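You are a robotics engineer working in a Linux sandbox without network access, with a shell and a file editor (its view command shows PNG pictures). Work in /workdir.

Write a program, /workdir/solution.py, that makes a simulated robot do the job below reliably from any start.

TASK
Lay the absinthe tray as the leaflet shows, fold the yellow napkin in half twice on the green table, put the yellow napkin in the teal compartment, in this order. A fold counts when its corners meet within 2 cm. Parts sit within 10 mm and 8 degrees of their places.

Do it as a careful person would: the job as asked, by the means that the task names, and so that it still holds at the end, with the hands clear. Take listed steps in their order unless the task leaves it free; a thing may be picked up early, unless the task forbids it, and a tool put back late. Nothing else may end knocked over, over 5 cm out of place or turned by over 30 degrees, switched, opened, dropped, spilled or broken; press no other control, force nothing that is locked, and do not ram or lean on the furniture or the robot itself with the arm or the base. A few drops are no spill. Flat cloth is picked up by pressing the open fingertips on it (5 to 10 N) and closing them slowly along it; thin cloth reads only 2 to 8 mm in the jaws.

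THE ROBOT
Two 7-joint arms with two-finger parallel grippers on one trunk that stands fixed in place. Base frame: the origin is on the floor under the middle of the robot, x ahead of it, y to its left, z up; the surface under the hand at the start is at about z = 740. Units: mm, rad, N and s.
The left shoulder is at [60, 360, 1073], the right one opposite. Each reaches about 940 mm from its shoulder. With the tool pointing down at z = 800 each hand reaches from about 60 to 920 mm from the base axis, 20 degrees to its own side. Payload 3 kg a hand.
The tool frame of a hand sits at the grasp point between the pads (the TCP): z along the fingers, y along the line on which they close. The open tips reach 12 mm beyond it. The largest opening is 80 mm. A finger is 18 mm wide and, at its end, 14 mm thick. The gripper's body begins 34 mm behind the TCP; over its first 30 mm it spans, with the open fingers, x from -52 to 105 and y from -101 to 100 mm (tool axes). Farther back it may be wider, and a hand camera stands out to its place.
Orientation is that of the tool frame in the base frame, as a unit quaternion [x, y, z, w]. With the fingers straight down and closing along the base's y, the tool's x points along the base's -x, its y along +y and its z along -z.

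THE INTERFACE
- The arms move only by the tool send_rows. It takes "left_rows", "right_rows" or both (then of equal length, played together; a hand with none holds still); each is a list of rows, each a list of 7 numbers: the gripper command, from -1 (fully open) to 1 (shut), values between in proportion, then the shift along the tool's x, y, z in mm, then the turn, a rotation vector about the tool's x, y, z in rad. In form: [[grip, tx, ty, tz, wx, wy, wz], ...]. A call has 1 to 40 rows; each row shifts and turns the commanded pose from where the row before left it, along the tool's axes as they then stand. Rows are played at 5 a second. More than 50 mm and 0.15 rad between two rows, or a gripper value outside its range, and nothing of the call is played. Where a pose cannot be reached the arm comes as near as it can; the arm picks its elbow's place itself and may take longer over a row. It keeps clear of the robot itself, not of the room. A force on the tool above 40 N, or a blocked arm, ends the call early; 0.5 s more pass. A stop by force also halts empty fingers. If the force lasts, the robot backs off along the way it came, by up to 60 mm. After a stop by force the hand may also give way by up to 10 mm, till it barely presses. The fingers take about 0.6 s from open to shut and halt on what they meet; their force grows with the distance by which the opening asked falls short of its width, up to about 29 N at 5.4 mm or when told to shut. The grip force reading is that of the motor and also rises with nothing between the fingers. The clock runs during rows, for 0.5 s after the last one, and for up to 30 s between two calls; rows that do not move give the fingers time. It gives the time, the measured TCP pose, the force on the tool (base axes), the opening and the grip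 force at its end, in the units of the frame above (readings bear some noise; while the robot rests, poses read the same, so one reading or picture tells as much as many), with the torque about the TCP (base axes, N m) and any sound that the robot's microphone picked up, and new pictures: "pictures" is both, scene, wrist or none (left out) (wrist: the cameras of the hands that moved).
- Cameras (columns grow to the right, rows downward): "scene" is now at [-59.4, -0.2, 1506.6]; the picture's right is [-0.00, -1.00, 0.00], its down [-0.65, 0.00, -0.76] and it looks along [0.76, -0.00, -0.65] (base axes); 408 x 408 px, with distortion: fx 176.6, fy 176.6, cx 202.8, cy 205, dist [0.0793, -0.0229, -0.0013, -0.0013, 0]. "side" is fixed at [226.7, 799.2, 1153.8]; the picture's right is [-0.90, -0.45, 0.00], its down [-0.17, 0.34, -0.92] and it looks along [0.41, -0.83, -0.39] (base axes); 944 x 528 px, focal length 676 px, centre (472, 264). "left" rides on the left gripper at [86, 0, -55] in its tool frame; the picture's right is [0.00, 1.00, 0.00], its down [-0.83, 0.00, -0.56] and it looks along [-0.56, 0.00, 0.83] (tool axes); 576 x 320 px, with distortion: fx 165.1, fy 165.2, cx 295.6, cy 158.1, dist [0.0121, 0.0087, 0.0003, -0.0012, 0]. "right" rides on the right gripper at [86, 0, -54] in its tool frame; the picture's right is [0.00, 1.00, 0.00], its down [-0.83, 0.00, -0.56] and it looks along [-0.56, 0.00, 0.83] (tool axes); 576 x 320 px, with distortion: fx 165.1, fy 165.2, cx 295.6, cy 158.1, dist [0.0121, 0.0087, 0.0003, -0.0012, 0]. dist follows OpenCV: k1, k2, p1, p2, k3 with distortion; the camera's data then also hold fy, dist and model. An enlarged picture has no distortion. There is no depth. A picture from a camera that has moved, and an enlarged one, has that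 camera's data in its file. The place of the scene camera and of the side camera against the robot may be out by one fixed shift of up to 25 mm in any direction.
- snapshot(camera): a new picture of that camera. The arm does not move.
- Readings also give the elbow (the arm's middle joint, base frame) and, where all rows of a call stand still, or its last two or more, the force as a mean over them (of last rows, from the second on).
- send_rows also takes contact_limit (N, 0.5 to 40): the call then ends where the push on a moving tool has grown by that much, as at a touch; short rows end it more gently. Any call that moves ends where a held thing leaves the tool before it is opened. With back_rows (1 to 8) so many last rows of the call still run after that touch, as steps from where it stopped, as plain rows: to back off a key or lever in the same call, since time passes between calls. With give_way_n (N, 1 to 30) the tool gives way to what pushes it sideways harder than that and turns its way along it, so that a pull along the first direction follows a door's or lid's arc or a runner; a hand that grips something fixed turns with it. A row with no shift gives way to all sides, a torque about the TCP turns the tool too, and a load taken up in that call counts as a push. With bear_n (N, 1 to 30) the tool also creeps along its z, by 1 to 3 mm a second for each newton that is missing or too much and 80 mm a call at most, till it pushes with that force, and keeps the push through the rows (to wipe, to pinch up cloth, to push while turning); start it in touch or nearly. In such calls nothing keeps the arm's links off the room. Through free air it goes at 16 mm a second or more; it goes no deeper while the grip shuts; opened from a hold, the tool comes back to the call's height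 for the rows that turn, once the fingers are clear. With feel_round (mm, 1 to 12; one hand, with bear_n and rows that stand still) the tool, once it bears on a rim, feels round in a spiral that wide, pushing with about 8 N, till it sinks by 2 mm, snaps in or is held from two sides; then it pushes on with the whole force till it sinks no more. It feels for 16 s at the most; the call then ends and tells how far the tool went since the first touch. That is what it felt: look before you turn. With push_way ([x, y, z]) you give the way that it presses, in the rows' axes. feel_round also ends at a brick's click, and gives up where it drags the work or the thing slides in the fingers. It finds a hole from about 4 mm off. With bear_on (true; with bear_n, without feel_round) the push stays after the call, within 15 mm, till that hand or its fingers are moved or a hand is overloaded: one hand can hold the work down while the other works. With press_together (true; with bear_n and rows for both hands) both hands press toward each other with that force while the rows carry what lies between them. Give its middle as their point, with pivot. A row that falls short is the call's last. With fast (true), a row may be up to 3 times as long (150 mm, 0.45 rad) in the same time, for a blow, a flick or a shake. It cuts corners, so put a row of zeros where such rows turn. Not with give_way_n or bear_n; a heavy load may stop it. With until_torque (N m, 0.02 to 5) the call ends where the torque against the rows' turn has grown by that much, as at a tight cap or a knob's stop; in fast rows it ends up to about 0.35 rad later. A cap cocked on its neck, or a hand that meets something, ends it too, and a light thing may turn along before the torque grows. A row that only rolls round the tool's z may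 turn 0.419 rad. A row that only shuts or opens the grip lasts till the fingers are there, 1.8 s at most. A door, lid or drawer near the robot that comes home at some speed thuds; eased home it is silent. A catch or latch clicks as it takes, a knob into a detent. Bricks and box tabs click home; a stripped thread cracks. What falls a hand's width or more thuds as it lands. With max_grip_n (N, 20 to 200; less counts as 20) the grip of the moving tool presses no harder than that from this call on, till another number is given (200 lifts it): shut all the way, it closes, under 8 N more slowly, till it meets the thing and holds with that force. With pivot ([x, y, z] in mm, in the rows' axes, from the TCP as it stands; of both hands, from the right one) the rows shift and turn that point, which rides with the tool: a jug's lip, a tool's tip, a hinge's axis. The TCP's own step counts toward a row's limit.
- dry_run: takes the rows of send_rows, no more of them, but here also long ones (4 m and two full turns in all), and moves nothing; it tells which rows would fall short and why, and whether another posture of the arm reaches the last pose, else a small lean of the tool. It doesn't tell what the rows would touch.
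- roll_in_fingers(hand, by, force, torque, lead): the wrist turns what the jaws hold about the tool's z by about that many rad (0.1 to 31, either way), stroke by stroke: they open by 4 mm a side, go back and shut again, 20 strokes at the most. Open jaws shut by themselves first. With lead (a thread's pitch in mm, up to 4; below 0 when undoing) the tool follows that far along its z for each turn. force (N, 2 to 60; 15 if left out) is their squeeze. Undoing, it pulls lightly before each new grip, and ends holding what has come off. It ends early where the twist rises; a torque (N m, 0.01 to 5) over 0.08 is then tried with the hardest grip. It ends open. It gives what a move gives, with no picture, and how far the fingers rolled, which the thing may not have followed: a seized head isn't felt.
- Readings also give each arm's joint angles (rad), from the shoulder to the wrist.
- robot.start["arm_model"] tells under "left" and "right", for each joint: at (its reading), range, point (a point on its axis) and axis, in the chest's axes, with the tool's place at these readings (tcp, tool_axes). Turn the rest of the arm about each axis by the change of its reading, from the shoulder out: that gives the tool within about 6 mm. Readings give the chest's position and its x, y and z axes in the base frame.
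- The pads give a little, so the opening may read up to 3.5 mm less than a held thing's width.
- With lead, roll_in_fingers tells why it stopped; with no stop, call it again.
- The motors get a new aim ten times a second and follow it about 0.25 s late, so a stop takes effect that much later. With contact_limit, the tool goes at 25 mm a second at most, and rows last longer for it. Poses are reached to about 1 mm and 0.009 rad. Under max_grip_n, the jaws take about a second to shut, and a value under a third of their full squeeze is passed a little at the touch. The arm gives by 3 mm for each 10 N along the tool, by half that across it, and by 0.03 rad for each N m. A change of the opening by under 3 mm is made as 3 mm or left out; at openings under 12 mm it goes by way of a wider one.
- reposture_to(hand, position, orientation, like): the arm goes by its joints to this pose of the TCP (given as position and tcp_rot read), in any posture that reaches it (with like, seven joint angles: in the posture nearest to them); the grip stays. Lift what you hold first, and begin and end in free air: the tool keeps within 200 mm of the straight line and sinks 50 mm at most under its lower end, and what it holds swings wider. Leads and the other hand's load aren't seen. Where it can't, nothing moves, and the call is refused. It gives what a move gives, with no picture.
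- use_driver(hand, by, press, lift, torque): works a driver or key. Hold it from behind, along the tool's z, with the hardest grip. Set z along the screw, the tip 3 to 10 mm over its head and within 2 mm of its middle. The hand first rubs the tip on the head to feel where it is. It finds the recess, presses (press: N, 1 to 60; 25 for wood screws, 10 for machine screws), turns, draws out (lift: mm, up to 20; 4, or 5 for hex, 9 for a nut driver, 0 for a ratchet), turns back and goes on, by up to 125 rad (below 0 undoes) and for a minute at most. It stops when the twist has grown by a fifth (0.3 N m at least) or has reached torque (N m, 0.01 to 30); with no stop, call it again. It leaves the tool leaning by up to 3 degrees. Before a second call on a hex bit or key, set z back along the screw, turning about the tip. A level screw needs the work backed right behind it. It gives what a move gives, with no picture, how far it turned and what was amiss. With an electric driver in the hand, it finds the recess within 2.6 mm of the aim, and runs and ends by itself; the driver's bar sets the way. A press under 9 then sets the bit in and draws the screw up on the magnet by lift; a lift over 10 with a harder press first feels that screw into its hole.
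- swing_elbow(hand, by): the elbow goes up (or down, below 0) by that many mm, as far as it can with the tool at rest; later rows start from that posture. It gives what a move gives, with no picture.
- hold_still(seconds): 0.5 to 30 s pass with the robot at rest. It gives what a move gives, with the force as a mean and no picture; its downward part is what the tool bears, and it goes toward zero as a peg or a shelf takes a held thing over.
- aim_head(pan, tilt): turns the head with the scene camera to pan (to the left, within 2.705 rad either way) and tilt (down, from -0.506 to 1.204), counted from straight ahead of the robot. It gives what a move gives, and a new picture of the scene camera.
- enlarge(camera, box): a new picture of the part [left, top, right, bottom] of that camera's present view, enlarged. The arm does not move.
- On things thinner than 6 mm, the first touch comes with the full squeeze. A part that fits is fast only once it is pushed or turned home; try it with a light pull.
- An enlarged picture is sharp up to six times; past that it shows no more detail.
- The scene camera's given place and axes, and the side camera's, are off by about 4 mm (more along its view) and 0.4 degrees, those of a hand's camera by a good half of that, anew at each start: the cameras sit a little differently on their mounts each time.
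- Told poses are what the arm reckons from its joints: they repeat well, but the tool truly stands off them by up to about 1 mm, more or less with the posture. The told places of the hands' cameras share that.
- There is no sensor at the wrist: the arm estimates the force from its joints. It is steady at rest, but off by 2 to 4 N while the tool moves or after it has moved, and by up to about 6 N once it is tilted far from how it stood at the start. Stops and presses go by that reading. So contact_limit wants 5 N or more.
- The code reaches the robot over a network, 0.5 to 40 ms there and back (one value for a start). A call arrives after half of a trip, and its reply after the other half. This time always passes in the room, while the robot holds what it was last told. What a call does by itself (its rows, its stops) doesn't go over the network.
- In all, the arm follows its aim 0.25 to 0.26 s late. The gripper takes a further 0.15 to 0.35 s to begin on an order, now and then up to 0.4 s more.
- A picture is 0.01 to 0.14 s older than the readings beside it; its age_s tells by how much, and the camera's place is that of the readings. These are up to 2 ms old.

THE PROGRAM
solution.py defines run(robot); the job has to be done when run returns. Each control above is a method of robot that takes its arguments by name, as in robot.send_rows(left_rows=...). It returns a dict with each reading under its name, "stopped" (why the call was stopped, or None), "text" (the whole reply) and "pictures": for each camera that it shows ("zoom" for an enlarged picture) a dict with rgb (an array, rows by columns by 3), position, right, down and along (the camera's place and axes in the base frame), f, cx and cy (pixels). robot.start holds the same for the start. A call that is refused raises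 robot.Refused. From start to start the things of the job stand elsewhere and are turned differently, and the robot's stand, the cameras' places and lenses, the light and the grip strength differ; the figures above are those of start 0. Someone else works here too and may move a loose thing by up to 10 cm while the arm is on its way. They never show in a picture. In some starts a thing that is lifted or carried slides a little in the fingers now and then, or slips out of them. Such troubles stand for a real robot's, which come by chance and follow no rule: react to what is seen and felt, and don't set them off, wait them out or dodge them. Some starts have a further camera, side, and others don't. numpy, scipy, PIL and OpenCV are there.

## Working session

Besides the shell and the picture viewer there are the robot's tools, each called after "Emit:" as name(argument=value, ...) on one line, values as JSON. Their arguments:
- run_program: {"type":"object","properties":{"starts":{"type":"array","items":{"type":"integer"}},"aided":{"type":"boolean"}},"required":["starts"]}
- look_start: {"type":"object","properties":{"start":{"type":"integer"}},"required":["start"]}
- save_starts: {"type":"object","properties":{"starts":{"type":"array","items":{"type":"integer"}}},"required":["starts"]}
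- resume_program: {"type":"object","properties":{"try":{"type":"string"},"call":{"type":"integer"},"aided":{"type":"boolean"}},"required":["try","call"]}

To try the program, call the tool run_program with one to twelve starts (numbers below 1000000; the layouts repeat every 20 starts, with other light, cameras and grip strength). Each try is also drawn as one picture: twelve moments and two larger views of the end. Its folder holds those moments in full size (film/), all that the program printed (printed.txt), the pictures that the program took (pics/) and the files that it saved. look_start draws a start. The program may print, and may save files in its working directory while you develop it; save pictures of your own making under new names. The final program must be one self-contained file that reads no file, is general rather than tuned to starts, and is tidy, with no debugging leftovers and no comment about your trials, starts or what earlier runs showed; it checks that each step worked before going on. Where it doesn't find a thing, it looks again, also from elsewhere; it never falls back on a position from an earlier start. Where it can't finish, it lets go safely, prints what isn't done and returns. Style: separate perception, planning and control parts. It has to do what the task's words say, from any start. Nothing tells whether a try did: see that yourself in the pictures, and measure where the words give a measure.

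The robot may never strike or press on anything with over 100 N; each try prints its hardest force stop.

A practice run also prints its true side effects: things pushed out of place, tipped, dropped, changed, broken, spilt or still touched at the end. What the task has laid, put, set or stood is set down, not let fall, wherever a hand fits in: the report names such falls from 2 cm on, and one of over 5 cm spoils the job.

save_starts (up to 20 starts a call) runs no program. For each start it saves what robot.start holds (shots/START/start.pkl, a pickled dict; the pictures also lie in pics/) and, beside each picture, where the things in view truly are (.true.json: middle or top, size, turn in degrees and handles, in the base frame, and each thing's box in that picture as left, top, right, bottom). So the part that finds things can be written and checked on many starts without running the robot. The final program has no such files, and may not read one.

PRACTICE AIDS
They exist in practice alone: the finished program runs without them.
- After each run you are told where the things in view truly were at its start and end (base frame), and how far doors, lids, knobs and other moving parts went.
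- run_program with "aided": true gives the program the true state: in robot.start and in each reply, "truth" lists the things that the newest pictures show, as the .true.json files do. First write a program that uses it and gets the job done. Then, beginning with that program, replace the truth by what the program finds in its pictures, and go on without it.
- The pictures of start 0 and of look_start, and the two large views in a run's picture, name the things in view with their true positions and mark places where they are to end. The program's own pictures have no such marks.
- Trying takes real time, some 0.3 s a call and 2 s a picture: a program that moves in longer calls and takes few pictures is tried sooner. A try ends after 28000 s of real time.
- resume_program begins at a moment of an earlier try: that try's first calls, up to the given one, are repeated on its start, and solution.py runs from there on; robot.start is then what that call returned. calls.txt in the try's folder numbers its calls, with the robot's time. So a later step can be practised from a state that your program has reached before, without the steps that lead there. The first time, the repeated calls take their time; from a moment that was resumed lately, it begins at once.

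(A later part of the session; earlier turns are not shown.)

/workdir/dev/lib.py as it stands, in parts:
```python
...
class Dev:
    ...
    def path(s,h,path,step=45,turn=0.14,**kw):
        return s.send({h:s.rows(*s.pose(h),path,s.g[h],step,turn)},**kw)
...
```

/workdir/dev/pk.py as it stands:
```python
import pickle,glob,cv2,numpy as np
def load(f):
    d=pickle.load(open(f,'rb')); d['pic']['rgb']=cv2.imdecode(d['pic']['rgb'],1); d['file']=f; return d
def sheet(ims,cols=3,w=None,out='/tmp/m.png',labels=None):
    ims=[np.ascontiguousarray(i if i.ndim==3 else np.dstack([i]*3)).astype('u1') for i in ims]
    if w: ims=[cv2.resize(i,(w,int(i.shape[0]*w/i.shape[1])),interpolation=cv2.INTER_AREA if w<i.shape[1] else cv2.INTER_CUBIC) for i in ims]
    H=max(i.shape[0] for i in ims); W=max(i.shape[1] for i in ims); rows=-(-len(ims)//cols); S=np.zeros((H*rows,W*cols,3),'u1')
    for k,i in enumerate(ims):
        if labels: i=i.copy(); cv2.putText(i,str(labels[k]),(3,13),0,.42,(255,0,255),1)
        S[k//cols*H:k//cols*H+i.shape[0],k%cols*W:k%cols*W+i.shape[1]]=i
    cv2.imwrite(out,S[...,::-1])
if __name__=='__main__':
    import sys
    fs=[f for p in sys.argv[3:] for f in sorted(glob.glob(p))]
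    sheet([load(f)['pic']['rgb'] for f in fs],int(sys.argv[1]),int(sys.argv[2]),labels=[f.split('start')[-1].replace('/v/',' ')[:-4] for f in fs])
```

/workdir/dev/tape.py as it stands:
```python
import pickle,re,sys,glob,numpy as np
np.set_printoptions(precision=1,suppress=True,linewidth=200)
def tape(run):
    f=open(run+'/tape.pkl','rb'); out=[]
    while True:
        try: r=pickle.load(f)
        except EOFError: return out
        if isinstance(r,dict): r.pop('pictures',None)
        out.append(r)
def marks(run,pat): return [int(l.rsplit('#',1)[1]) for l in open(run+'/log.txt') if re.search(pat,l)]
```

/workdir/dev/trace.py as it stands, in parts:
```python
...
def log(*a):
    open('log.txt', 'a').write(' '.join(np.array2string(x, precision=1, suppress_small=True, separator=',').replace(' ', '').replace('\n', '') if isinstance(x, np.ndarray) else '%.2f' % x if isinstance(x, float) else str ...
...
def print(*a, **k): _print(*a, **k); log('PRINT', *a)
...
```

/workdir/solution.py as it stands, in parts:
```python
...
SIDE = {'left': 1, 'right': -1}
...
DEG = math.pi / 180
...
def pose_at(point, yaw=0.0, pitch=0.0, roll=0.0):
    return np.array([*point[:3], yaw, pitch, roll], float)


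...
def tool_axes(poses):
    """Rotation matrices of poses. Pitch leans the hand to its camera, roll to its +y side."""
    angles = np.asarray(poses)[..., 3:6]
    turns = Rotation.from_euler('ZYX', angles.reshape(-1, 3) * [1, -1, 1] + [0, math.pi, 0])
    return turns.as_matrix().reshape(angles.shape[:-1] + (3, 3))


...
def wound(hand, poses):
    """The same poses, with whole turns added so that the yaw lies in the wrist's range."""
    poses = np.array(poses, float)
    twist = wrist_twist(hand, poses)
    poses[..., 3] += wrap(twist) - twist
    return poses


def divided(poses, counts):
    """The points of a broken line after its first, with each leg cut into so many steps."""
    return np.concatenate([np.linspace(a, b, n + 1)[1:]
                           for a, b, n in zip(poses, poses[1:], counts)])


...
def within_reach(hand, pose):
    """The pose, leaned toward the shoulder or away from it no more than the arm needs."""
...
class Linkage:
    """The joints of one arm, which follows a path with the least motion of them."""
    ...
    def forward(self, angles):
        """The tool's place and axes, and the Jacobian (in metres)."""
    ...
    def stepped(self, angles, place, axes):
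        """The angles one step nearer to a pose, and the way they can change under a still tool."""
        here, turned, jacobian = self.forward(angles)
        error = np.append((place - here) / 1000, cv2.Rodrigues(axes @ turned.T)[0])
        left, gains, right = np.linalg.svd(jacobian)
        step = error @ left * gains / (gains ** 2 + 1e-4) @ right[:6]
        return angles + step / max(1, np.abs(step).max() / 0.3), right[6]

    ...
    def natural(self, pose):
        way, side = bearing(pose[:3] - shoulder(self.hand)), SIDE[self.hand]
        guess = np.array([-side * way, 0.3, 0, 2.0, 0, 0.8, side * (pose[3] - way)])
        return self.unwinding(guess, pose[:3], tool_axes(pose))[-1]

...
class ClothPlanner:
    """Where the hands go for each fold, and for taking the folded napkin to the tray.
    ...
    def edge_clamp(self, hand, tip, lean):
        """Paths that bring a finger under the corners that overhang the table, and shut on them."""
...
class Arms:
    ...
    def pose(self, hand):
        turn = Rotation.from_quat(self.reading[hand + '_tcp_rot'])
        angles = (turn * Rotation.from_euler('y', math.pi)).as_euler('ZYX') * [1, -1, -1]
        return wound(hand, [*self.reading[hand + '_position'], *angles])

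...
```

```bash
cd /workdir; python3 - <<'E'
import sys; sys.path[:0]=['dev','.']
from tape import *
import numpy as np
np.set_printoptions(precision=2,suppress=True,linewidth=220,sign=' ',floatmode='fixed')
rows=[]
for run in sorted(glob.glob('runs/08[3467]_*')):
    ms=[(int(l.rsplit('#',1)[1]),l.split()) for l in open(run+'/log.txt') if l.startswith('NAP clamp True') and l.split()[5]=='lean']
    if not ms: continue
    T=tape(run); m,l=ms[0]
    s='%s lean %s'%(run[5:],l[6])
    for h in ('left','right'):
        s+=' | %s '%np.array(T[m][h+'_position'][:2]).round().astype(int)+' '.join(str(np.array(T[i][h+'_joint angles'])[[4,5]]) for i in (m,m+1,m+2,m+3) if h+'_position' in T[i])
    rows.append((T[m]['right_position'][0],s))
for _,s in sorted(rows): print(s)
E
```

```text
086_start816 lean 22 | [ 260   57] [-1.76  0.36] [-1.70  0.35] [-0.24  0.29] [-0.17  0.57] | [260 -65] [-1.82  0.50] [-1.76  0.47] [-0.49  0.33] [-0.51  0.63]
086_start810 lean 22 | [ 260   58] [-1.78  0.31] [-1.71  0.31] [-0.16  0.29] [-0.07  0.48] | [261 -64] [-1.99  1.13] [-1.95  1.12] [-1.42  1.02] [-1.26  1.09]
084_start796 lean 22 | [ 260   56] [-1.77  0.35] [-1.71  0.34] [-0.23  0.30] [-0.19  0.56] | [261 -65] [-1.83  0.48] [-1.76  0.45] [-0.45  0.32] [-0.47  0.62]
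087_start832 lean 22 | [ 260   59] [-1.79  0.35] [-1.72  0.34] [-0.21  0.29] [-0.18  0.36] | [261 -64] [-1.91  0.00] [-1.78 -0.06] [-2.62 -0.57] [-2.82 -0.57]
086_start812 lean 22 | [ 261   56] [-1.77  0.39] [-1.70  0.37] [-0.25  0.29] [-0.21  0.53] | [261 -67] [-1.86  0.62] [-1.80  0.58] [-0.83  0.42] [-0.75  0.68]
084_start781 lean 27 | [ 310   58] [-1.88  0.38] [-1.83  0.37] [-0.27  0.34] [-0.18  0.55] | [310 -63] [-1.92  0.50] [-1.86  0.47] [-0.44  0.36] [-0.39  0.59]
084_start798 lean 27 | [ 309   56] [-1.88  0.40] [-1.82  0.39] [-0.28  0.34] [-0.23  0.63] | [310 -65] [-1.90  0.48] [-1.85  0.46] [-0.45  0.35] [-0.40  0.67]
083_start761 lean 27 | [ 309   36] [-1.80  0.38] [-1.74  0.37] [-0.30  0.37] [-0.21  0.57] | [310 -84] [-1.97  0.56] [-1.92  0.53] [-0.56  0.37] [-0.52  0.61]
087_start821 lean 28 | [ 310   56] [-1.88  0.39] [-1.82  0.36] [-0.25  0.34] [-0.17  0.55] | [310 -65] [-1.93  0.49] [-1.86  0.47] [-0.46  0.35] [-0.38  0.59]
087_start838 lean 27 | [ 311   56] [-1.88  0.40] [-1.82  0.39] [-0.29  0.33] [-0.26  0.64] | [311 -66] [-1.92  0.49] [-1.86  0.46] [-0.46  0.36] [-0.42  0.68]
087_start820 lean 27 | [ 359   37] [-1.79  0.27] [-1.73  0.26] [-0.28  0.41] [-0.21  0.72] | [360 -84] [-1.99  0.39] [-1.94  0.37] [-0.37  0.39] [-0.34  0.71]
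084_start780 lean 27 | [ 360   38] [-1.82  0.25] [-1.75  0.25] [-0.27  0.41] [-0.20  0.72] | [360 -85] [-1.99  0.39] [-1.94  0.37] [-0.38  0.39] [-0.34  0.72]
086_start803 lean 27 | [ 360   56] [-1.90  0.37] [-1.84  0.35] [-0.35  0.40] [-0.30  0.66] | [360 -64] [-1.93  0.36] [-1.87  0.34] [-0.35  0.40] [-0.30  0.68]
084_start789 lean 27 | [ 360   57] [-1.91  0.28] [-1.85  0.27] [-0.27  0.39] [-0.21  0.71] | [360 -63] [-1.91  0.45] [-1.85  0.42] [-0.50  0.43] [-0.45  0.75]
087_start827 lean 27 | [ 360  176] [-2.31  0.43] [-2.27  0.39] [-0.33  0.30] [-0.39  0.67] | [ 361   56] [-1.42  0.35] [-1.37  0.36] [-0.39  0.54] [-0.31  0.85]
084_start787 lean 27 | [ 360  156] [-2.24  0.44] [-2.19  0.41] [-0.44  0.33] [-0.45  0.69] | [ 361   38] [-1.38  0.21] [-1.33  0.23] [-0.26  0.50] [-0.20  0.81]
086_start813 lean 27 | [ 360   56] [-1.89  0.31] [-1.83  0.30] [-0.29  0.40] [-0.25  0.72] | [361 -64] [-1.92  0.36] [-1.86  0.34] [-0.35  0.40] [-0.31  0.73]
087_start829 lean 27 | [ 360   58] [-1.90  0.27] [-1.83  0.26] [-0.25  0.39] [-0.19  0.71] | [361 -63] [-1.92  0.41] [-1.86  0.40] [-0.45  0.42] [-0.39  0.75]
083_start764 lean 27 | [ 409   16] [-1.57 -0.01] [-1.47  0.02] [-0.24  0.47] [-0.15  0.67] | [ 409 -106] [-2.05  0.37] [-2.00  0.35] [-0.48  0.45] [-0.40  0.65]
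086_start817 lean 27 | [ 410  137] [-2.21  0.28] [-2.15  0.26] [-0.28  0.38] [-0.34  0.76] | [ 410   15] [-1.48  0.19] [-1.42  0.21] [-0.33  0.52] [-0.26  0.88]
084_start794 lean 27 | [ 410   59] [-1.87  0.26] [-1.81  0.25] [-0.35  0.45] [-0.28  0.74] | [410 -64] [-1.90  0.36] [-1.84  0.34] [-0.47  0.48] [-0.40  0.77]
083_start779 lean 27 | [ 410   39] [-1.78  0.05] [-1.67  0.03] [-0.24  0.46] [-0.19  0.76] | [410 -82] [-1.97  0.38] [-1.91  0.35] [-0.49  0.47] [-0.42  0.76]
086_start805 lean 27 | [ 411   37] [-1.77  0.17] [-1.69  0.17] [-0.29  0.46] [-0.22  0.72] | [410 -86] [-1.98  0.36] [-1.93  0.34] [-0.47  0.47] [-0.39  0.71]
086_start814 lean 27 | [ 411   59] [-1.89  0.24] [-1.82  0.23] [-0.32  0.45] [-0.26  0.75] | [410 -61] [-1.89  0.37] [-1.84  0.36] [-0.50  0.49] [-0.43  0.78]
086_start804 lean 27 | [ 410   35] [-1.75  0.15] [-1.68  0.15] [-0.28  0.47] [-0.19  0.67] | [410 -83] [-1.96  0.35] [-1.91  0.34] [-0.47  0.46] [-0.38  0.67]
086_start802 lean 27 | [ 411   95] [-2.08  0.20] [-2.01  0.17] [-0.28  0.41] [-0.38  0.79] | [411 -25] [-1.70  0.17] [-1.62  0.17] [-0.30  0.49] [-0.23  0.84]
087_start822 lean 27 | [ 411   96] [-2.07  0.17] [-2.01  0.16] [-0.27  0.41] [-0.41  0.81] | [411 -24] [-1.70  0.17] [-1.62  0.17] [-0.30  0.49] [-0.24  0.84]
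087_start839 lean 27 | [ 411   58] [-1.88  0.26] [-1.82  0.25] [-0.35  0.46] [-0.28  0.75] | [411 -62] [-1.91  0.26] [-1.84  0.26] [-0.37  0.46] [-0.30  0.76]
084_start799 lean 27 | [ 412   56] [-1.88  0.23] [-1.79  0.22] [-0.33  0.46] [-0.26  0.75] | [411 -63] [-1.89  0.31] [-1.83  0.30] [-0.42  0.47] [-0.36  0.77]
083_start765 lean 27 | [ 411   37] [-1.77  0.23] [-1.71  0.23] [-0.35  0.48] [-0.27  0.73] | [412 -82] [-1.97  0.35] [-1.91  0.34] [-0.47  0.46] [-0.40  0.72]
084_start791 lean 27 | [ 459   81] [-1.03 -0.40] [-1.11 -0.36] [-0.29  0.50] [-0.32  0.78] | [458 -43] [-1.71  0.12] [-1.64  0.12] [-0.34  0.53] [-0.28  0.79]
087_start835 lean 27 | [ 459   79] [-1.02 -0.40] [-1.07 -0.36] [-0.28  0.50] [-0.37  0.79] | [459 -43] [-1.74 -0.08] [-1.55 -0.09] [-0.29  0.54] [-0.23  0.80]
086_start808 lean 27 | [ 460   76] [-1.03 -0.37] [-1.07 -0.32] [-0.29  0.49] [-0.38  0.78] | [459 -44] [-1.73  0.04] [-1.63  0.04] [-0.32  0.53] [-0.26  0.80]
087_start828 lean 27 | [ 460   77] [-1.05 -0.38] [-1.13 -0.34] [-0.28  0.49] [-0.30  0.77] | [459 -44] [-1.72  0.16] [-1.65  0.16] [-0.37  0.54] [-0.31  0.80]
087_start826 lean 27 | [ 460  118] [-2.17  0.12] [-2.10  0.09] [-0.32  0.47] [-0.34  0.76] | [460  -2] [-1.49  0.16] [-1.43  0.18] [-0.37  0.58] [-0.30  0.85]
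087_start831 lean 27 | [ 461   95] [-2.09  0.07] [-1.99  0.02] [-0.37  0.49] [-0.39  0.77] | [461 -25] [-1.56  0.04] [-1.44  0.07] [-0.32  0.55] [-0.25  0.83]
```

```bash
cd /workdir; python3 - <<'E'
import sys; sys.path[:0]=['dev','.']
from tape import *
import numpy as np
np.set_printoptions(precision=2,suppress=True,linewidth=220,sign=' ',floatmode='fixed')
rows=[]
for run in sorted(glob.glob('runs/08[3467]_*')):
    ms=[(int(l.rsplit('#',1)[1]),l.split()) for l in open(run+'/log.txt') if l.startswith('NAP clamp True') and l.split()[5]=='lean']
    if not ms: continue
    T=tape(run); m,l=ms[0]
    i=m-3
    while 'right_position' not in T[i]: i-=1
    for h in ('left','right'):
        rows.append((h,round(T[m]['right_position'][0],-1),T[m][h+'_position'][1],'%s %s %s look %s el %s clamp %s el %s'%(run[-3:],h[0],np.array(T[m][h+'_position'][:2]).round().astype(int),np.array(T[i][h+'_joint angles']),np.array(T[i][h+'_elbow'][:2]).astype(int),np.array(T[m][h+'_joint angles']),np.array(T[m][h+'_elbow'][:2]).astype(int))))
for r in sorted(rows):
    if r[1] in (260,460) or r[3][:3] in ('764','779','827','787','820'): print(r[3])
E
```

```text
796 l [ 260   56] look [ 0.91 -0.23 -0.07  2.81 -0.02  0.56 -0.71] el [  71  356] clamp [ 0.77  0.34  0.15  2.64 -1.77  0.35  1.08] el [ 181  224]
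812 l [ 261   56] look [ 0.90 -0.23 -0.06  2.81 -0.02  0.56 -0.72] el [  68  356] clamp [ 0.70  0.35  0.22  2.64 -1.77  0.39  1.08] el [ 187  227]
816 l [ 260   57] look [ 0.97 -0.23 -0.14  2.81 -0.05  0.56 -0.69] el [  73  360] clamp [ 0.77  0.34  0.16  2.64 -1.76  0.36  1.08] el [ 181  224]
810 l [ 260   58] look [ 1.06 -0.24 -0.24  2.81 -0.10  0.56 -0.65] el [  79  365] clamp [ 0.92  0.34  0.01  2.63 -1.78  0.31  1.12] el [ 170  214]
832 l [ 260   59] look [ 0.98 -0.24 -0.15  2.81 -0.06  0.56 -0.69] el [  73  362] clamp [ 0.78  0.34  0.15  2.64 -1.79  0.35  1.09] el [ 182  224]
820 l [ 359   37] look [ 0.72  0.00 -0.01  2.54  0.01  0.60 -0.87] el [ 123  305] clamp [ 0.99  0.44 -0.19  2.44 -1.79  0.27  1.01] el [ 186  195]
787 l [ 360  156] look [ 0.49 -0.17 -0.01  2.75  0.00  0.56 -1.09] el [  84  348] clamp [ 0.12  0.36  0.40  2.65 -2.24  0.44  1.11] el [ 238  306]
827 l [ 360  176] look [ 0.62 -0.21 -0.22  2.79 -0.08  0.56 -1.09] el [  80  367] clamp [ 0.10  0.34  0.37  2.68 -2.31  0.43  1.15] el [ 232  312]
764 l [ 409   16] look [ 0.77  0.13 -0.08  2.38  0.01  0.64 -0.90] el [ 152  281] clamp [ 1.37  0.62 -0.65  2.31 -1.57 -0.01  0.88] el [ 155  136]
779 l [ 410   39] look [ 0.73  0.10 -0.09  2.41  0.02  0.63 -0.94] el [ 148  291] clamp [ 1.26  0.57 -0.56  2.32 -1.78  0.05  1.02] el [ 172  155]
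808 l [ 460   76] look [ 0.58  0.14 -0.06  2.35  0.02  0.65 -1.06] el [ 168  294] clamp [ 1.55  0.86 -0.97  2.41 -1.03 -0.37  0.38] el [ 133   91]
828 l [ 460   77] look [ 0.57  0.14 -0.05  2.35  0.02  0.65 -1.07] el [ 168  295] clamp [ 1.56  0.88 -0.99  2.41 -1.05 -0.38  0.40] el [ 132   89]
835 l [ 459   79] look [ 0.58  0.14 -0.05  2.35  0.02  0.66 -1.06] el [ 168  295] clamp [ 1.57  0.89 -0.99  2.42 -1.02 -0.40  0.38] el [ 130   86]
791 l [ 459   81] look [ 0.56  0.14 -0.05  2.36  0.01  0.65 -1.06] el [ 168  296] clamp [ 1.57  0.89 -1.00  2.42 -1.03 -0.40  0.39] el [ 129   88]
831 l [ 461   95] look [ 0.48  0.13  0.01  2.37 -0.00  0.64 -1.07] el [ 168  303] clamp [ 0.94  0.55 -0.41  2.27 -2.09  0.07  1.14] el [ 221  193]
826 l [ 460  118] look [ 0.44  0.10  0.01  2.41  0.01  0.63 -1.13] el [ 162  310] clamp [ 0.79  0.51 -0.30  2.31 -2.17  0.12  1.14] el [ 235  218]
812 r [261 -67] look [ 0.56 -0.29  0.29  2.86  0.16  0.57 -0.86] el [  33 -349] clamp [ 0.04  0.47  0.82  2.69 -1.86  0.62  0.99] el [ 251 -292]
796 r [261 -65] look [ 0.72 -0.28  0.12  2.85  0.06  0.56 -0.78] el [  48 -358] clamp [ 0.37  0.38  0.52  2.67 -1.83  0.48  1.05] el [ 215 -256]
816 r [260 -65] look [ 0.69 -0.28  0.15  2.85  0.07  0.56 -0.79] el [  46 -355] clamp [ 0.33  0.38  0.56  2.67 -1.82  0.50  1.05] el [ 218 -259]
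810 r [261 -64] look [ 0.68 -0.28  0.18  2.86  0.09  0.56 -0.80] el [  43 -354] clamp [ 2.71 -0.97 -1.96  2.72 -1.99  1.13  0.81] el [ 344 -409]
832 r [261 -64] look [ 0.63 -0.28  0.24  2.86  0.12  0.56 -0.81] el [  40 -349] clamp [ 1.75  0.49 -0.77  2.58 -1.91  0.00  1.40] el [  81 -152]
820 r [360 -84] look [ 0.56 -0.10  0.06  2.67  0.01  0.57 -0.96] el [  99 -329] clamp [ 0.54  0.39  0.16  2.54 -1.99  0.39  1.06] el [ 221 -248]
787 r [ 361   38] look [ 0.71  0.11  0.10  2.40 -0.01  0.64 -0.75] el [ 142 -278] clamp [ 1.27  0.54 -0.36  2.32 -1.38  0.21  0.75] el [ 154 -150]
827 r [ 361   56] look [ 0.57  0.15  0.27  2.35 -0.07  0.65 -0.68] el [ 153 -273] clamp [ 1.01  0.53 -0.08  2.27 -1.42  0.35  0.74] el [ 187 -168]
764 r [ 409 -106] look [ 0.17 -0.04  0.35  2.59  0.02  0.59 -1.06] el [ 120 -321] clamp [ 0.31  0.43  0.26  2.47 -2.05  0.37  0.96] el [ 248 -277]
779 r [410 -82] look [ 0.17  0.00  0.40  2.54  0.00  0.60 -1.00] el [ 130 -316] clamp [ 0.40  0.45  0.22  2.44 -1.97  0.38  0.93] el [ 246 -261]
828 r [459 -44] look [ 0.31  0.16  0.26  2.33 -0.07  0.66 -0.95] el [ 177 -300] clamp [ 0.85  0.55 -0.25  2.25 -1.72  0.16  0.78] el [ 228 -197]
808 r [459 -44] look [ 0.45  0.16  0.13  2.33 -0.03  0.66 -0.97] el [ 172 -294] clamp [ 1.09  0.60 -0.48  2.24 -1.73  0.04  0.87] el [ 205 -165]
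835 r [459 -43] look [ 0.52  0.17  0.05  2.32 -0.02  0.66 -0.99] el [ 173 -290] clamp [ 1.29  0.69 -0.69  2.21 -1.74 -0.08  0.98] el [ 180 -135]
791 r [458 -43] look [ 0.38  0.17  0.21  2.32 -0.04  0.66 -0.96] el [ 177 -295] clamp [ 0.93  0.56 -0.33  2.25 -1.71  0.12  0.80] el [ 221 -187]
831 r [461 -25] look [ 0.44  0.20  0.16  2.27 -0.04  0.68 -0.95] el [ 183 -288] clamp [ 1.12  0.62 -0.49  2.23 -1.56  0.04  0.74] el [ 199 -159]
826 r [460  -2] look [ 0.36  0.22  0.28  2.24 -0.10  0.69 -0.87] el [ 190 -287] clamp [ 0.96  0.59 -0.28  2.20 -1.49  0.16  0.64] el [ 218 -175]
```

```bash
cd /workdir; cat > /tmp/n.py <<'E'
import sys; sys.path[:0]=['dev','.']
from tape import *
from solution import *
import numpy as np
np.set_printoptions(precision=2,suppress=True,linewidth=220,sign=' ',floatmode='fixed')
for run,h in (('087_start832','right'),('086_start810','right'),('087_start835','left'),('087_start835','right'),('083_start764','left')):
    run='runs/'+run
    m=[int(l.rsplit('#',1)[1]) for l in open(run+'/log.txt') if l.startswith('NAP clamp True') and l.split()[5]=='lean'][0]
    T=tape(run); L=Linkage(h,T[0]); q0=np.array(T[m-2][h+'_joint angles']); X,Rm,_=L.forward(q0)
    print(run,h,X)
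    out=[]
    for sgn in (-1,1):
        q=q0.copy(); last=None; o=[]
        for i in range(100):
            q,free=L.stepped(q,X,Rm)
            if last is None: free=free*sgn*np.sign(free[0])
            elif free@last<0: free=-free
            last=free; q=q+0.05*free
            if (q<L.low).any() or (q>L.high).any(): break
            if i%9==8: o.append(q.copy())
        out=o[::-1]+[q0] if sgn<0 else out+o
    for q in out[:16]: print('   ',q,'*' if q is q0 else '')
E
python3 /tmp/n.py
```

```text
runs/087_start832 right [261.96 -63.32 744.70]
    [-0.65  1.51  1.17  2.75 -2.24  1.58  0.59] 
    [-0.51  1.22  1.17  2.72 -2.10  1.33  0.74] 
    [-0.36  0.93  1.11  2.69 -2.00  1.08  0.86] 
    [-0.15  0.68  0.97  2.67 -1.93  0.83  0.96] 
    [ 0.12  0.51  0.74  2.65 -1.89  0.64  1.04] 
    [ 0.43  0.42  0.47  2.64 -1.87  0.49  1.10] 
    [ 0.74  0.39  0.17  2.62 -1.86  0.38  1.16] 
    [ 1.06  0.39 -0.12  2.61 -1.86  0.28  1.22] 
    [ 1.37  0.43 -0.41  2.59 -1.87  0.16  1.30] 
    [ 1.64  0.52 -0.66  2.55 -1.96  0.03  1.46] *
    [ 1.79  0.60 -0.77  2.48 -2.18 -0.07  1.77] 
runs/086_start810 right [264.03 -63.11 745.00]
    [ 2.41 -1.67 -1.99  2.77 -2.34  1.70  0.49] 
    [ 2.54 -1.38 -1.96  2.74 -2.19  1.47  0.65] 
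    [ 2.68 -1.09 -1.99  2.71 -2.07  1.22  0.79] 
    [ 2.86 -0.82 -2.08  2.68 -1.98  0.96  0.90] *
runs/087_start835 left [ 464.09   78.02  740.90]
    [ 0.71  0.72  0.20  2.33  1.15 -0.52 -1.91] 
    [ 0.94  0.69 -0.04  2.39  0.99 -0.42 -1.67] 
    [ 1.09  0.69 -0.22  2.44  0.75 -0.36 -1.39] 
    [ 1.20  0.70 -0.37  2.49  0.47 -0.33 -1.10] 
    [ 1.28  0.72 -0.50  2.51  0.17 -0.32 -0.81] 
    [ 1.35  0.75 -0.63  2.51 -0.14 -0.32 -0.51] 
    [ 1.42  0.79 -0.75  2.49 -0.45 -0.33 -0.22] 
    [ 1.47  0.85 -0.86  2.44 -0.74 -0.35  0.09] 
    [ 1.54  0.95 -0.97  2.38 -1.01 -0.42  0.40] *
    [ 1.65  1.13 -1.10  2.31 -1.17 -0.57  0.69] 
runs/087_start835 right [461.52 -42.59 741.29]
    [-0.70  1.57  1.23  2.37 -2.30  1.42  0.22] 
    [-0.57  1.28  1.15  2.34 -2.15  1.19  0.37] 
    [-0.41  1.02  1.01  2.31 -2.04  0.96  0.49] 
    [-0.20  0.80  0.81  2.28 -1.95  0.74  0.60] 
    [ 0.07  0.67  0.55  2.26 -1.88  0.55  0.68] 
    [ 0.36  0.60  0.26  2.24 -1.84  0.40  0.75] 
    [ 0.65  0.58 -0.04  2.23 -1.80  0.25  0.82] 
    [ 0.94  0.62 -0.33  2.20 -1.78  0.11  0.90] 
    [ 1.20  0.71 -0.60  2.16 -1.82 -0.05  1.05] *
    [ 1.32  0.79 -0.71  2.09 -2.04 -0.15  1.36] 
    [ 1.33  0.82 -0.69  2.01 -2.34 -0.17  1.69] 
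    [ 1.33  0.84 -0.65  1.96 -2.63 -0.18  2.02] 
runs/083_start764 left [ 412.21   14.97  742.67]
    [-0.60  1.53  1.22  2.41 -2.27  1.46  0.36] 
    [-0.47  1.24  1.15  2.38 -2.12  1.23  0.50] 
    [-0.30  0.98  1.01  2.35 -2.01  0.99  0.62] 
    [-0.08  0.77  0.81  2.33 -1.92  0.77  0.71] 
    [ 0.18  0.63  0.55  2.31 -1.85  0.58  0.78] 
    [ 0.48  0.57  0.26  2.30 -1.80  0.43  0.84] 
    [ 0.78  0.55 -0.04  2.29 -1.76  0.29  0.90] 
    [ 1.07  0.58 -0.34  2.27 -1.73  0.15  0.95] 
    [ 1.35  0.68 -0.62  2.25 -1.70 -0.01  1.04] *
    [ 1.53  0.80 -0.80  2.19 -1.83 -0.16  1.27] 
    [ 1.54  0.83 -0.80  2.10 -2.12 -0.19  1.60] 
    [ 1.53  0.84 -0.75  2.04 -2.42 -0.20  1.93] 
```

```bash
cd /workdir; grep -h -A4 'def pushing' old/src_081/3b* old/src_083/3b* old/src_085/3b* | grep stride | grep clip; for d in runs/08[3467]_*; do echo -n "${d:5} "; grep 'NAP push hand\|NAP diagonal\|NAP over' $d/log.txt | awk '/push hand/{split($4,a,/[],]/); printf "%s(%d) ", $9, a[2]} /over/{printf "| S%s y%s ", $4,$9} /diagonal/{printf "D%s ", $3}' | cut -c1-200; echo; done
```

```text
        stride = -min(40, loose[0] - aim) * heading(np.clip(2.5 * angle, -30 * DEG, 30 * DEG))
        stride = -min(40, loose[0] - aim) * heading(np.clip(2.5 * angle, -30 * DEG, 30 * DEG))
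083_start761 -5(63) -4(73) -4(79) -4(85) -4(90) | S13.4 y107 D-6.0 -5(14) 1(30) 5(28) 6(24) | S24.7 y5 D6.0 

083_start764 -4(44) 1(59) 5(61) 8(57) | S12.4 y43 D6.3 -1(31) 7(38) 9(28) | S16.4 y6 D9.4 -2(126) -6(130) -9(137) -23(144) -25(150) -29(153) 

083_start765 -6(81) -5(91) -2(94) -1(95) 0(92) | S14.2 y82 D0.0 0(36) 7(43) 10(34) 10(32) | S15.0 y5 D10.4 

083_start779 -2(73) -4(79) -6(86) -7(96) -14(107) -22(120) -27(128) -29(131) -32(133) -34(135) 

084_start780 88(160) 88(155) 88(153) 87(153) 87(153) 86(155) 86(156) | S12.1 y165 D86.2 

084_start781 -2(92) -3(93) -4(97) -5(102) -6(108) | S12.2 y124 D-7.5 

084_start786 
084_start787 -4(188) -3(195) -4(199) -5(203) -5(210) -5(216) -6(217) | S11.2 y237 D-7.6 

084_start789 -4(89) -4(98) -6(102) -7(110) -8(119) -10(131) | S11.2 y163 D-11.7 

084_start791 -0(127) 3(127) 5(123) 5(116) 7(110) | S13.3 y92 D6.5 

084_start792 
084_start794 
084_start795 
084_start796 -3(100) -4(107) -6(112) -7(120) -8(131) -8(141) -8(145) | S21.0 y165 D-7.9 

084_start798 -4(83) -2(95) 0(98) 2(98) 3(94) 4(89) 4(86) | S14.6 y74 D3.5 

084_start799 -3(96) 2(102) 5(98) 6(89) 8(78) 9(68) | S11.7 y39 D8.5 

086_start802 -4(128) -8(134) -11(143) -12(157) -12(171) -13(189) -14(192) | S11.2 y233 D-13.6 

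086_start803 -5(92) -9(98) -11(106) -11(119) -12(132) -13(139) | S12.0 y175 D-12.5 

086_start804 -6(73) -10(79) -11(89) -13(100) -13(101) | S12.4 y138 D-13.3 

086_start805 -5(71) -4(77) -4(80) -3(82) -3(82) | S13.1 y94 D-3.3 

086_start808 -4(109) -5(117) -5(123) -6(129) -5(133) | S14.1 y154 D-5.5 

086_start810 -2(100) -5(104) -7(108) -7(116) -7(121) | S16.6 y146 D-7.6 

086_start812 0(98) 0(95) 0(93) -1(91) -1(90) -1(89) | S20.6 y98 D-1.2 

086_start813 -4(89) -7(92) -10(99) -11(111) -12(126) -13(142) -13(148) | S11.1 y186 D-13.1 

086_start814 -4(93) -8(95) -10(102) -12(113) -18(125) -20(139) -21(141) | S12.0 y192 D-21.4 

086_start816 -3(97) -3(96) -2(94) -2(93) -2(90) -2(90) | S12.6 y92 D-2.0 

086_start817 -5(171) -9(174) -12(181) -13(192) -13(204) -14(218) -14(221) | S11.0 y257 D-14.7 

086_start818 
087_start820 -5(69) -9(75) -11(84) -13(97) -14(111) -14(127) -14(129) | S11.0 y169 D-14.7 

087_start821 -5(91) -8(97) -11(105) -12(117) -12(127) | S11.2 y161 D-12.8 

087_start822 -4(122) -2(128) -0(128) -0(124) -0(121) 0(116) | S10.2 y118 D0.3 

087_start826 -5(150) -7(153) -10(159) -11(171) -12(177) | S11.1 y211 D-11.9 

087_start827 -4(210) -8(213) -10(222) -13(233) -13(248) -14(263) -14(267) | S12.2 y307 D-13.7 

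087_start828 -6(114) -10(120) -11(128) -11(138) -11(144) | S12.2 y176 D-11.3 

087_start829 -6(91) -10(93) -12(103) -13(115) -14(128) -14(145) -14(147) | S13.3 y187 D-14.4 

087_start831 -6(130) -11(137) -13(147) -14(161) -19(174) -21(178) -22(179) | S11.0 y234 D-22.6 

087_start832 
087_start835 -5(112) -9(115) -10(124) -12(133) -12(144) | S11.0 y175 D-12.1 

087_start838 -5(91) -8(95) -11(104) -13(114) -14(129) -14(144) -14(151) | S11.0 y188 D-13.6 

087_start839 -5(87) -10(92) -12(102) -14(115) -15(131) -14(142) | S10.5 y184 D-15.0 
```

```bash
cd /workdir; grep -h 'cube [123] \(4\|14\|8\) ' runs/087_*/log.txt | awk '{print $1,$3,$4,$6,$8}' | xargs -n 25; ls runs/087_start826/v | tail -5; python3 dev/pk.py 4 420 'runs/087_start826/v/*find_cube.pkl'; python3 - <<'E'
import sys; sys.path[:0]=['dev','.']
from tape import *
import numpy as np
np.set_printoptions(precision=2,suppress=True,linewidth=220,sign=' ',floatmode='fixed')
rows=[]
for run in sorted(glob.glob('runs/08[467]_*')):
    ms=[(int(l.rsplit('#',1)[1]),l.split()) for l in open(run+'/log.txt') if l.startswith('NAP clamp True') and l.split()[4]=='lean']
    if not ms: continue
    T=tape(run); m,l=ms[0]; h='right'
    rows.append((round(T[m]['right_position'][0],-1),T[m][h+'_position'][1],'%s %s lean %s clamp %s peeled %s'%(run[-3:],np.array(T[m][h+'_position'][:2]).round().astype(int),l[5],np.array(T[m][h+'_joint angles']),np.array(T[m+1].get(h+'_joint angles',0)))))
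for r in sorted(rows): print(r[2])
E
```

```text
see 1 4 0.77 [-0.8,-1.4,0.,-0.] see 1 4 0.81 [-0.8,-0.2,0.,0.1] see 1 4 0.78 [-1.2,0.1,0.,-0.1] see 1 4 0.62 [-0.7,0.7,0.,0.1] see 1 4 0.69 [-0.5,0.9,0.,0.5]
see 1 4 0.52 [-0.5,-1.1,0.,0.5] see 1 4 0.77 [0.4,-0.4,0.,0.1] MISS 1 4 0.32 [-0.1,-0.7,0.,-1.5] MISS 2 14 0.35 [0.1,-0.5,0.,-1.5] see 3 14 0.41 [0.3,-0.6,0.,-0.3]
see 1 4 0.55 [-0.2,-1.2,0.,-1.5] see 1 4 0.78 [0.6,-0.6,0.,-1.1] see 1 4 0.77 [1.4,-0.2,0.,-1.1] see 1 4 0.67 [-0.8,-1.,0.,-0.] see 1 4 0.58 [-0.7,-1.5,0.,-0.]
see 1 4 0.75 [-0.1,-0.3,0.,0.4] see 1 4 0.76 [-0.9,-0.3,0.,0.5] see 1 4 0.74 [0.4,0.5,0.,0.2] see 1 4 0.53 [0.4,1.2,0.,1.1] see 1 4 0.71 [-1.3,-0.1,0.,0.3]
see 1 4 0.85 [-0.6,0.1,0.,0.5] see 1 4 0.53 [-0.7,-0.1,0.,-0.8] see 1 4 0.46 [-1.,0.5,0.,-2.6]
056_hang.pkl
057_end.pkl
058_find_cube.pkl
059_find_cube.pkl
060_find_cube.pkl
816 [ 260   92] lean 22 clamp [ 1.36  0.51 -0.21  2.34 -1.05  0.29  0.63] peeled [ 0.80  0.14  0.11  2.06 -0.02  0.93 -0.65]
812 [ 261   98] lean 22 clamp [-0.79 -0.95  2.25  2.32  1.07  0.34 -0.92] peeled [-1.03 -0.58  1.80  1.99  0.64  1.11 -1.08]
810 [ 260  147] lean 22 clamp [ 1.33  0.58 -0.13  2.19 -0.90  0.38  0.50] peeled [ 0.78  0.27  0.20  1.89 -0.07  0.99 -0.56]
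796 [ 261  165] lean 22 clamp [ 1.23  0.61 -0.01  2.12 -0.93  0.45  0.52] peeled [ 0.68  0.32  0.32  1.83 -0.11  1.01 -0.52]
798 [ 311   74] lean 27 clamp [ 1.38  0.53 -0.33  2.32 -1.22  0.27  0.71] peeled [ 0.76  0.20  0.07  1.99 -0.01  0.95 -0.74]
781 [ 310  125] lean 28 clamp [ 1.16  0.58 -0.04  2.18 -1.20  0.44  0.68] peeled [ 0.56  0.33  0.35  1.82 -0.12  1.02 -0.62]
821 [ 310  162] lean 27 clamp [ 1.24  0.64 -0.09  2.08 -1.04  0.44  0.56] peeled [ 0.65  0.41  0.30  1.71 -0.13  1.05 -0.58]
838 [ 310  188] lean 27 clamp [ 1.28  0.68 -0.10  2.00 -0.95  0.46  0.49] peeled [ 0.70  0.47  0.28  1.60 -0.14  1.09 -0.55]
789 [ 360  162] lean 27 clamp [ 1.22  0.68 -0.16  2.02 -0.98  0.39  0.44] peeled [ 0.64  0.52  0.27  1.53 -0.14  1.12 -0.63]
780 [ 360  165] lean 27 clamp [ 1.13  0.68 -0.06  2.00 -1.04  0.43  0.47] peeled [ 0.58  0.53  0.35  1.53 -0.19  1.12 -0.59]
820 [ 360  169] lean 27 clamp [ 1.30  0.69 -0.23  2.01 -0.88  0.37  0.38] peeled [ 0.70  0.51  0.20  1.52 -0.11  1.11 -0.65]
803 [ 360  174] lean 27 clamp [ 1.39  0.72 -0.32  2.01 -0.75  0.33  0.30] peeled [ 0.78  0.53  0.12  1.50 -0.06  1.12 -0.67]
813 [ 360  186] lean 27 clamp [ 1.36  0.73 -0.28  1.96 -0.75  0.37  0.29] peeled [ 0.79  0.56  0.12  1.44 -0.07  1.15 -0.65]
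829 [ 361  188] lean 27 clamp [ 1.28  0.72 -0.19  1.95 -0.85  0.41  0.35] peeled [ 0.71  0.57  0.22  1.44 -0.13  1.15 -0.62]
787 [ 360  237] lean 27 clamp [ 1.25  0.81 -0.12  1.77 -0.78  0.50  0.28] peeled [ 0.76  0.72  0.25  1.19 -0.17  1.24 -0.57]
827 [ 360  307] lean 27 clamp [ 1.40  0.98 -0.24  1.48 -0.47  0.60  0.08] peeled [ 0.98  1.14  0.04  0.47 -0.06  1.52 -0.57]
799 [ 411   39] lean 27 clamp [ 1.20  0.59 -0.39  2.24 -1.31  0.16  0.63] peeled [ 0.49  0.35  0.20  1.77 -0.08  1.03 -0.85]
805 [ 411   94] lean 27 clamp [ 1.17  0.64 -0.27  2.13 -1.09  0.25  0.45] peeled [ 0.54  0.46  0.24  1.61 -0.12  1.09 -0.76]
822 [ 410  118] lean 27 clamp [ 1.12  0.66 -0.18  2.06 -1.05  0.32  0.41] peeled [ 0.53  0.52  0.29  1.54 -0.16  1.11 -0.72]
804 [ 410  139] lean 27 clamp [ 1.23  0.70 -0.27  2.02 -0.90  0.29  0.32] peeled [ 0.62  0.55  0.21  1.46 -0.12  1.13 -0.72]
839 [ 410  184] lean 27 clamp [ 1.39  0.79 -0.38  1.91 -0.56  0.31  0.08] peeled [ 0.80  0.68  0.04  1.25 -0.02  1.22 -0.74]
814 [ 410  192] lean 27 clamp [ 1.22  0.78 -0.21  1.86 -0.77  0.39  0.22] peeled [ 0.69  0.71  0.21  1.20 -0.14  1.24 -0.67]
802 [ 411  233] lean 27 clamp [ 1.15  0.85 -0.09  1.70 -0.79  0.51  0.21] peeled [ 0.73  0.90  0.27  0.90 -0.21  1.38 -0.63]
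817 [ 410  258] lean 27 clamp [ 1.16  0.89 -0.08  1.60 -0.74  0.55  0.16] peeled [ 0.84  1.14  0.16  0.44 -0.14  1.57 -0.66]
791 [ 459   92] lean 27 clamp [ 1.05  0.68 -0.22  2.04 -1.07  0.26  0.35] peeled [ 0.46  0.59  0.30  1.41 -0.18  1.16 -0.78]
808 [ 459  155] lean 27 clamp [ 1.07  0.76 -0.17  1.88 -0.89  0.35  0.22] peeled [ 0.58  0.77  0.28  1.12 -0.20  1.28 -0.73]
835 [ 459  176] lean 27 clamp [ 1.10  0.80 -0.16  1.81 -0.80  0.38  0.15] peeled [ 0.63  0.83  0.25  1.01 -0.19  1.33 -0.72]
828 [ 459  176] lean 27 clamp [ 1.05  0.80 -0.12  1.80 -0.86  0.41  0.19] peeled [ 0.61  0.84  0.29  1.00 -0.22  1.33 -0.71]
826 [ 460  211] lean 27 clamp [ 1.09  0.86 -0.12  1.69 -0.76  0.45  0.12] peeled [ 0.72  1.08  0.24  0.55 -0.21  1.52 -0.72]
831 [ 459  234] lean 27 clamp [ 1.09  0.91 -0.09  1.59 -0.73  0.51  0.09] peeled [ 0.78  1.14  0.22  0.47 -0.22  1.52 -0.68]
```

View /tmp/m.png

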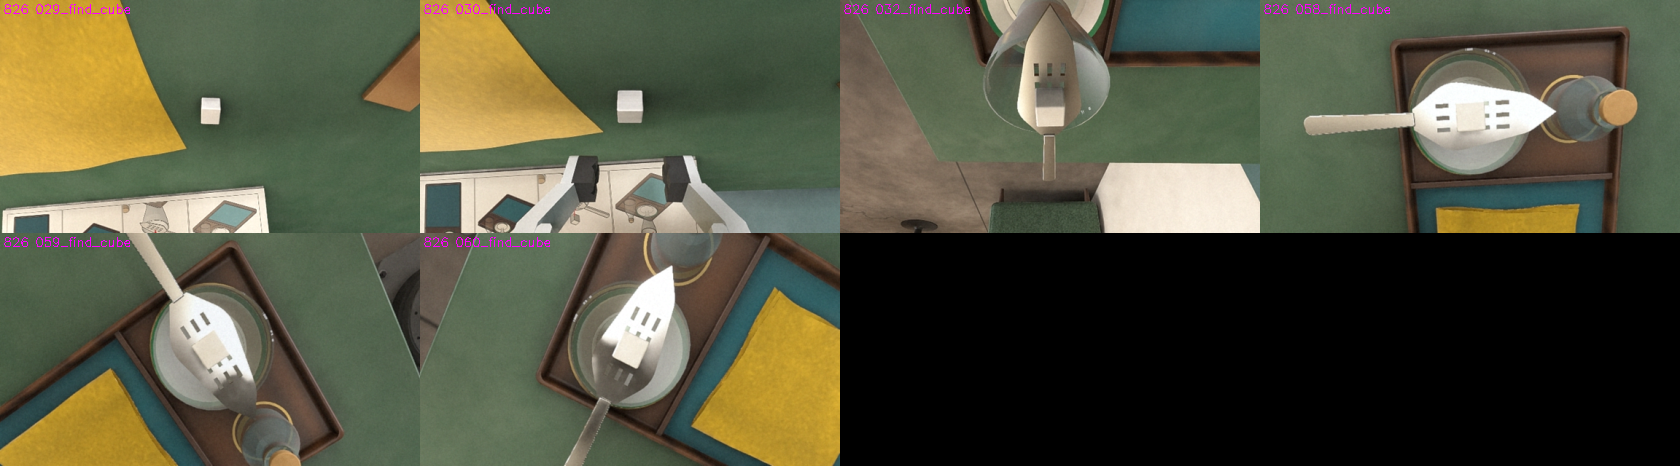

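```bash
cd /workdir; cat > /tmp/n.py <<'E'
import sys; sys.path[:0]=['dev','.']
from tape import *
from solution import *
import numpy as np
np.set_printoptions(precision=2,suppress=True,linewidth=220,sign=' ',floatmode='fixed')
G=np.array([0.7,0.6,0.3,2.3,-1.6,0.4,0.8])
def near(L,like,pose):
    q=like.copy(); Rm=tool_axes(pose)
    for i in range(60):
        q,free=L.stepped(q,pose[:3],Rm); q=q+free*np.clip(.5*free@(like-q),-.1,.1)
    return q
T=tape('runs/087_start832')
class P: scene={}
for F,lean in ((270,22),(320,27),(370,27),(470,27)):
  P.scene={'table':np.array([F,0,740,0.])}; C=ClothPlanner(P)
  for h,y in (('left',30),('left',60),('left',180),('right',-100),('right',-64),('right',56),('right',120),('right',250),('right',320)):
    L=Linkage(h,T[0]); side=SIDE[h]
    look=wound(h,within_reach(h,pose_at((F+35,y+25*side,910),-side*math.pi/2))); q=L.natural(look)
    ap,cl=C.edge_clamp(h,np.array([F-27,y,740.]),lean*DEG)
    line=np.array([look,ap[0][:6],ap[1][:6]]); path=divided(line,[1,4]); devs=[]; q0=q.copy()
    for k,p in enumerate(path):
        n=near(L,q+(G-q)/(len(path)-k),p)
        a,b=L.forward(q)[0],L.forward(n)[0]; d=L.forward((q+n)/2)[0]-(a+b)/2; devs.append((np.abs(n-q).max(),*np.abs(d))); q=n
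    print(F,h[0],y,q,'max stride/dev',np.max(devs,0),'err %.1f'%np.linalg.norm(L.forward(q)[0]-path[-1][:3]))
E
python3 /tmp/n.py
```

```text
270 l 30 [ 0.66  0.24  0.30  2.65 -1.52  0.38  0.84] max stride/dev [ 0.39  2.72  1.45  0.45] err 0.0
270 l 60 [ 0.64  0.20  0.27  2.71 -1.62  0.35  0.90] max stride/dev [ 0.38  2.88  1.59  0.42] err 0.0
270 l 180 [ 0.49  0.07  0.14  2.90 -2.14  0.27  1.17] max stride/dev [ 0.68  4.92  4.05  1.67] err 0.0
270 r -100 [ 0.60  0.15  0.22  2.79 -1.78  0.32  0.98] max stride/dev [ 0.46  2.97  1.80  0.53] err 0.0
270 r -64 [ 0.63  0.20  0.26  2.72 -1.63  0.34  0.91] max stride/dev [ 0.39  2.89  1.61  0.42] err 0.0
270 r 56 [ 0.69  0.38  0.41  2.45 -1.31  0.50  0.71] max stride/dev [ 0.37  2.04  1.18  0.60] err 0.0
270 r 120 [ 0.71  0.50  0.47  2.27 -1.22  0.60  0.64] max stride/dev [ 0.35  1.56  1.09  0.70] err 0.0
270 r 250 [ 0.82  0.77  0.53  1.82 -1.11  0.82  0.50] max stride/dev [ 0.33  0.76  1.04  0.93] err 0.0
270 r 320 [ 0.91  0.95  0.55  1.51 -1.07  0.95  0.40] max stride/dev [ 0.32  0.39  0.97  1.20] err 0.0
320 l 30 [ 0.64  0.29  0.25  2.58 -1.66  0.43  0.90] max stride/dev [ 0.49  4.49  2.62  0.50] err 0.0
320 l 60 [ 0.61  0.26  0.23  2.64 -1.76  0.40  0.96] max stride/dev [ 0.49  4.82  2.91  0.49] err 0.0
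320 l 180 [ 0.43  0.14  0.13  2.82 -2.25  0.34  1.22] max stride/dev [ 0.74  4.70  4.36  1.06] err 0.0
320 r -100 [ 0.56  0.21  0.20  2.71 -1.91  0.38  1.04] max stride/dev [ 0.48  5.08  3.33  0.51] err 0.0
320 r -64 [ 0.61  0.25  0.22  2.64 -1.78  0.40  0.97] max stride/dev [ 0.49  4.86  2.95  0.49] err 0.0
320 r 56 [ 0.70  0.42  0.33  2.38 -1.44  0.53  0.76] max stride/dev [ 0.45  3.39  2.03  0.57] err 0.0
320 r 120 [ 0.73  0.53  0.39  2.21 -1.32  0.62  0.67] max stride/dev [ 0.42  2.69  1.81  0.61] err 0.0
320 r 250 [ 0.84  0.79  0.46  1.77 -1.18  0.82  0.50] max stride/dev [ 0.37  1.68  1.60  0.89] err 0.0
320 r 320 [ 0.92  0.97  0.49  1.46 -1.13  0.95  0.39] max stride/dev [ 0.35  1.24  1.50  1.17] err 0.0
370 l 30 [ 0.59  0.34  0.20  2.49 -1.68  0.39  0.81] max stride/dev [ 0.46  4.56  3.15  0.49] err 0.0
370 l 60 [ 0.56  0.31  0.17  2.55 -1.78  0.36  0.87] max stride/dev [ 0.46  4.84  3.48  0.51] err 0.0
370 l 180 [ 0.36  0.20  0.11  2.70 -2.27  0.30  1.13] max stride/dev [ 0.68  4.79  4.84  0.97] err 0.0
370 r -100 [ 0.51  0.27  0.15  2.61 -1.93  0.33  0.95] max stride/dev [ 0.47  5.09  3.96  0.56] err 0.0
370 r -64 [ 0.56  0.30  0.17  2.55 -1.79  0.36  0.88] max stride/dev [ 0.47  4.88  3.52  0.51] err 0.0
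370 r 56 [ 0.65  0.46  0.29  2.31 -1.44  0.49  0.66] max stride/dev [ 0.43  3.62  2.44  0.47] err 0.0
370 r 120 [ 0.68  0.56  0.36  2.14 -1.32  0.59  0.58] max stride/dev [ 0.40  2.98  2.13  0.56] err 0.0
370 r 250 [ 0.78  0.83  0.45  1.70 -1.18  0.81  0.42] max stride/dev [ 0.36  1.99  1.83  0.98] err 0.0
370 r 320 [ 0.87  1.01  0.48  1.38 -1.13  0.94  0.31] max stride/dev [ 0.34  1.60  1.70  1.27] err 0.0
470 l 30 [ 0.50  0.46  0.14  2.30 -1.60  0.32  0.57] max stride/dev [ 0.38  4.12  3.70  0.72] err 0.0
470 l 60 [ 0.48  0.43  0.10  2.34 -1.70  0.28  0.63] max stride/dev [ 0.38  4.23  3.96  0.75] err 0.0
470 l 180 [ 0.26  0.35  0.06  2.46 -2.17  0.20  0.89] max stride/dev [ 0.59  3.80  4.64  1.36] err 0.0
470 r -100 [ 0.43  0.40  0.06  2.39 -1.85  0.25  0.72] max stride/dev [ 0.43  4.26  4.29  0.84] err 0.0
470 r -64 [ 0.47  0.42  0.09  2.35 -1.71  0.28  0.64] max stride/dev [ 0.38  4.24  3.99  0.76] err 0.0
470 r 56 [ 0.53  0.56  0.26  2.13 -1.39  0.45  0.44] max stride/dev [ 0.37  3.63  3.06  0.75] err 0.0
470 r 120 [ 0.57  0.67  0.33  1.97 -1.29  0.56  0.37] max stride/dev [ 0.36  3.22  2.73  0.86] err 0.0
470 r 250 [ 0.69  0.94  0.44  1.51 -1.16  0.80  0.22] max stride/dev [ 0.34  2.60  2.37  1.28] err 0.0
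470 r 320 [ 0.80  1.14  0.49  1.15 -1.12  0.94  0.11] max stride/dev [ 0.32  1.21  1.07  1.25] err 0.0
```

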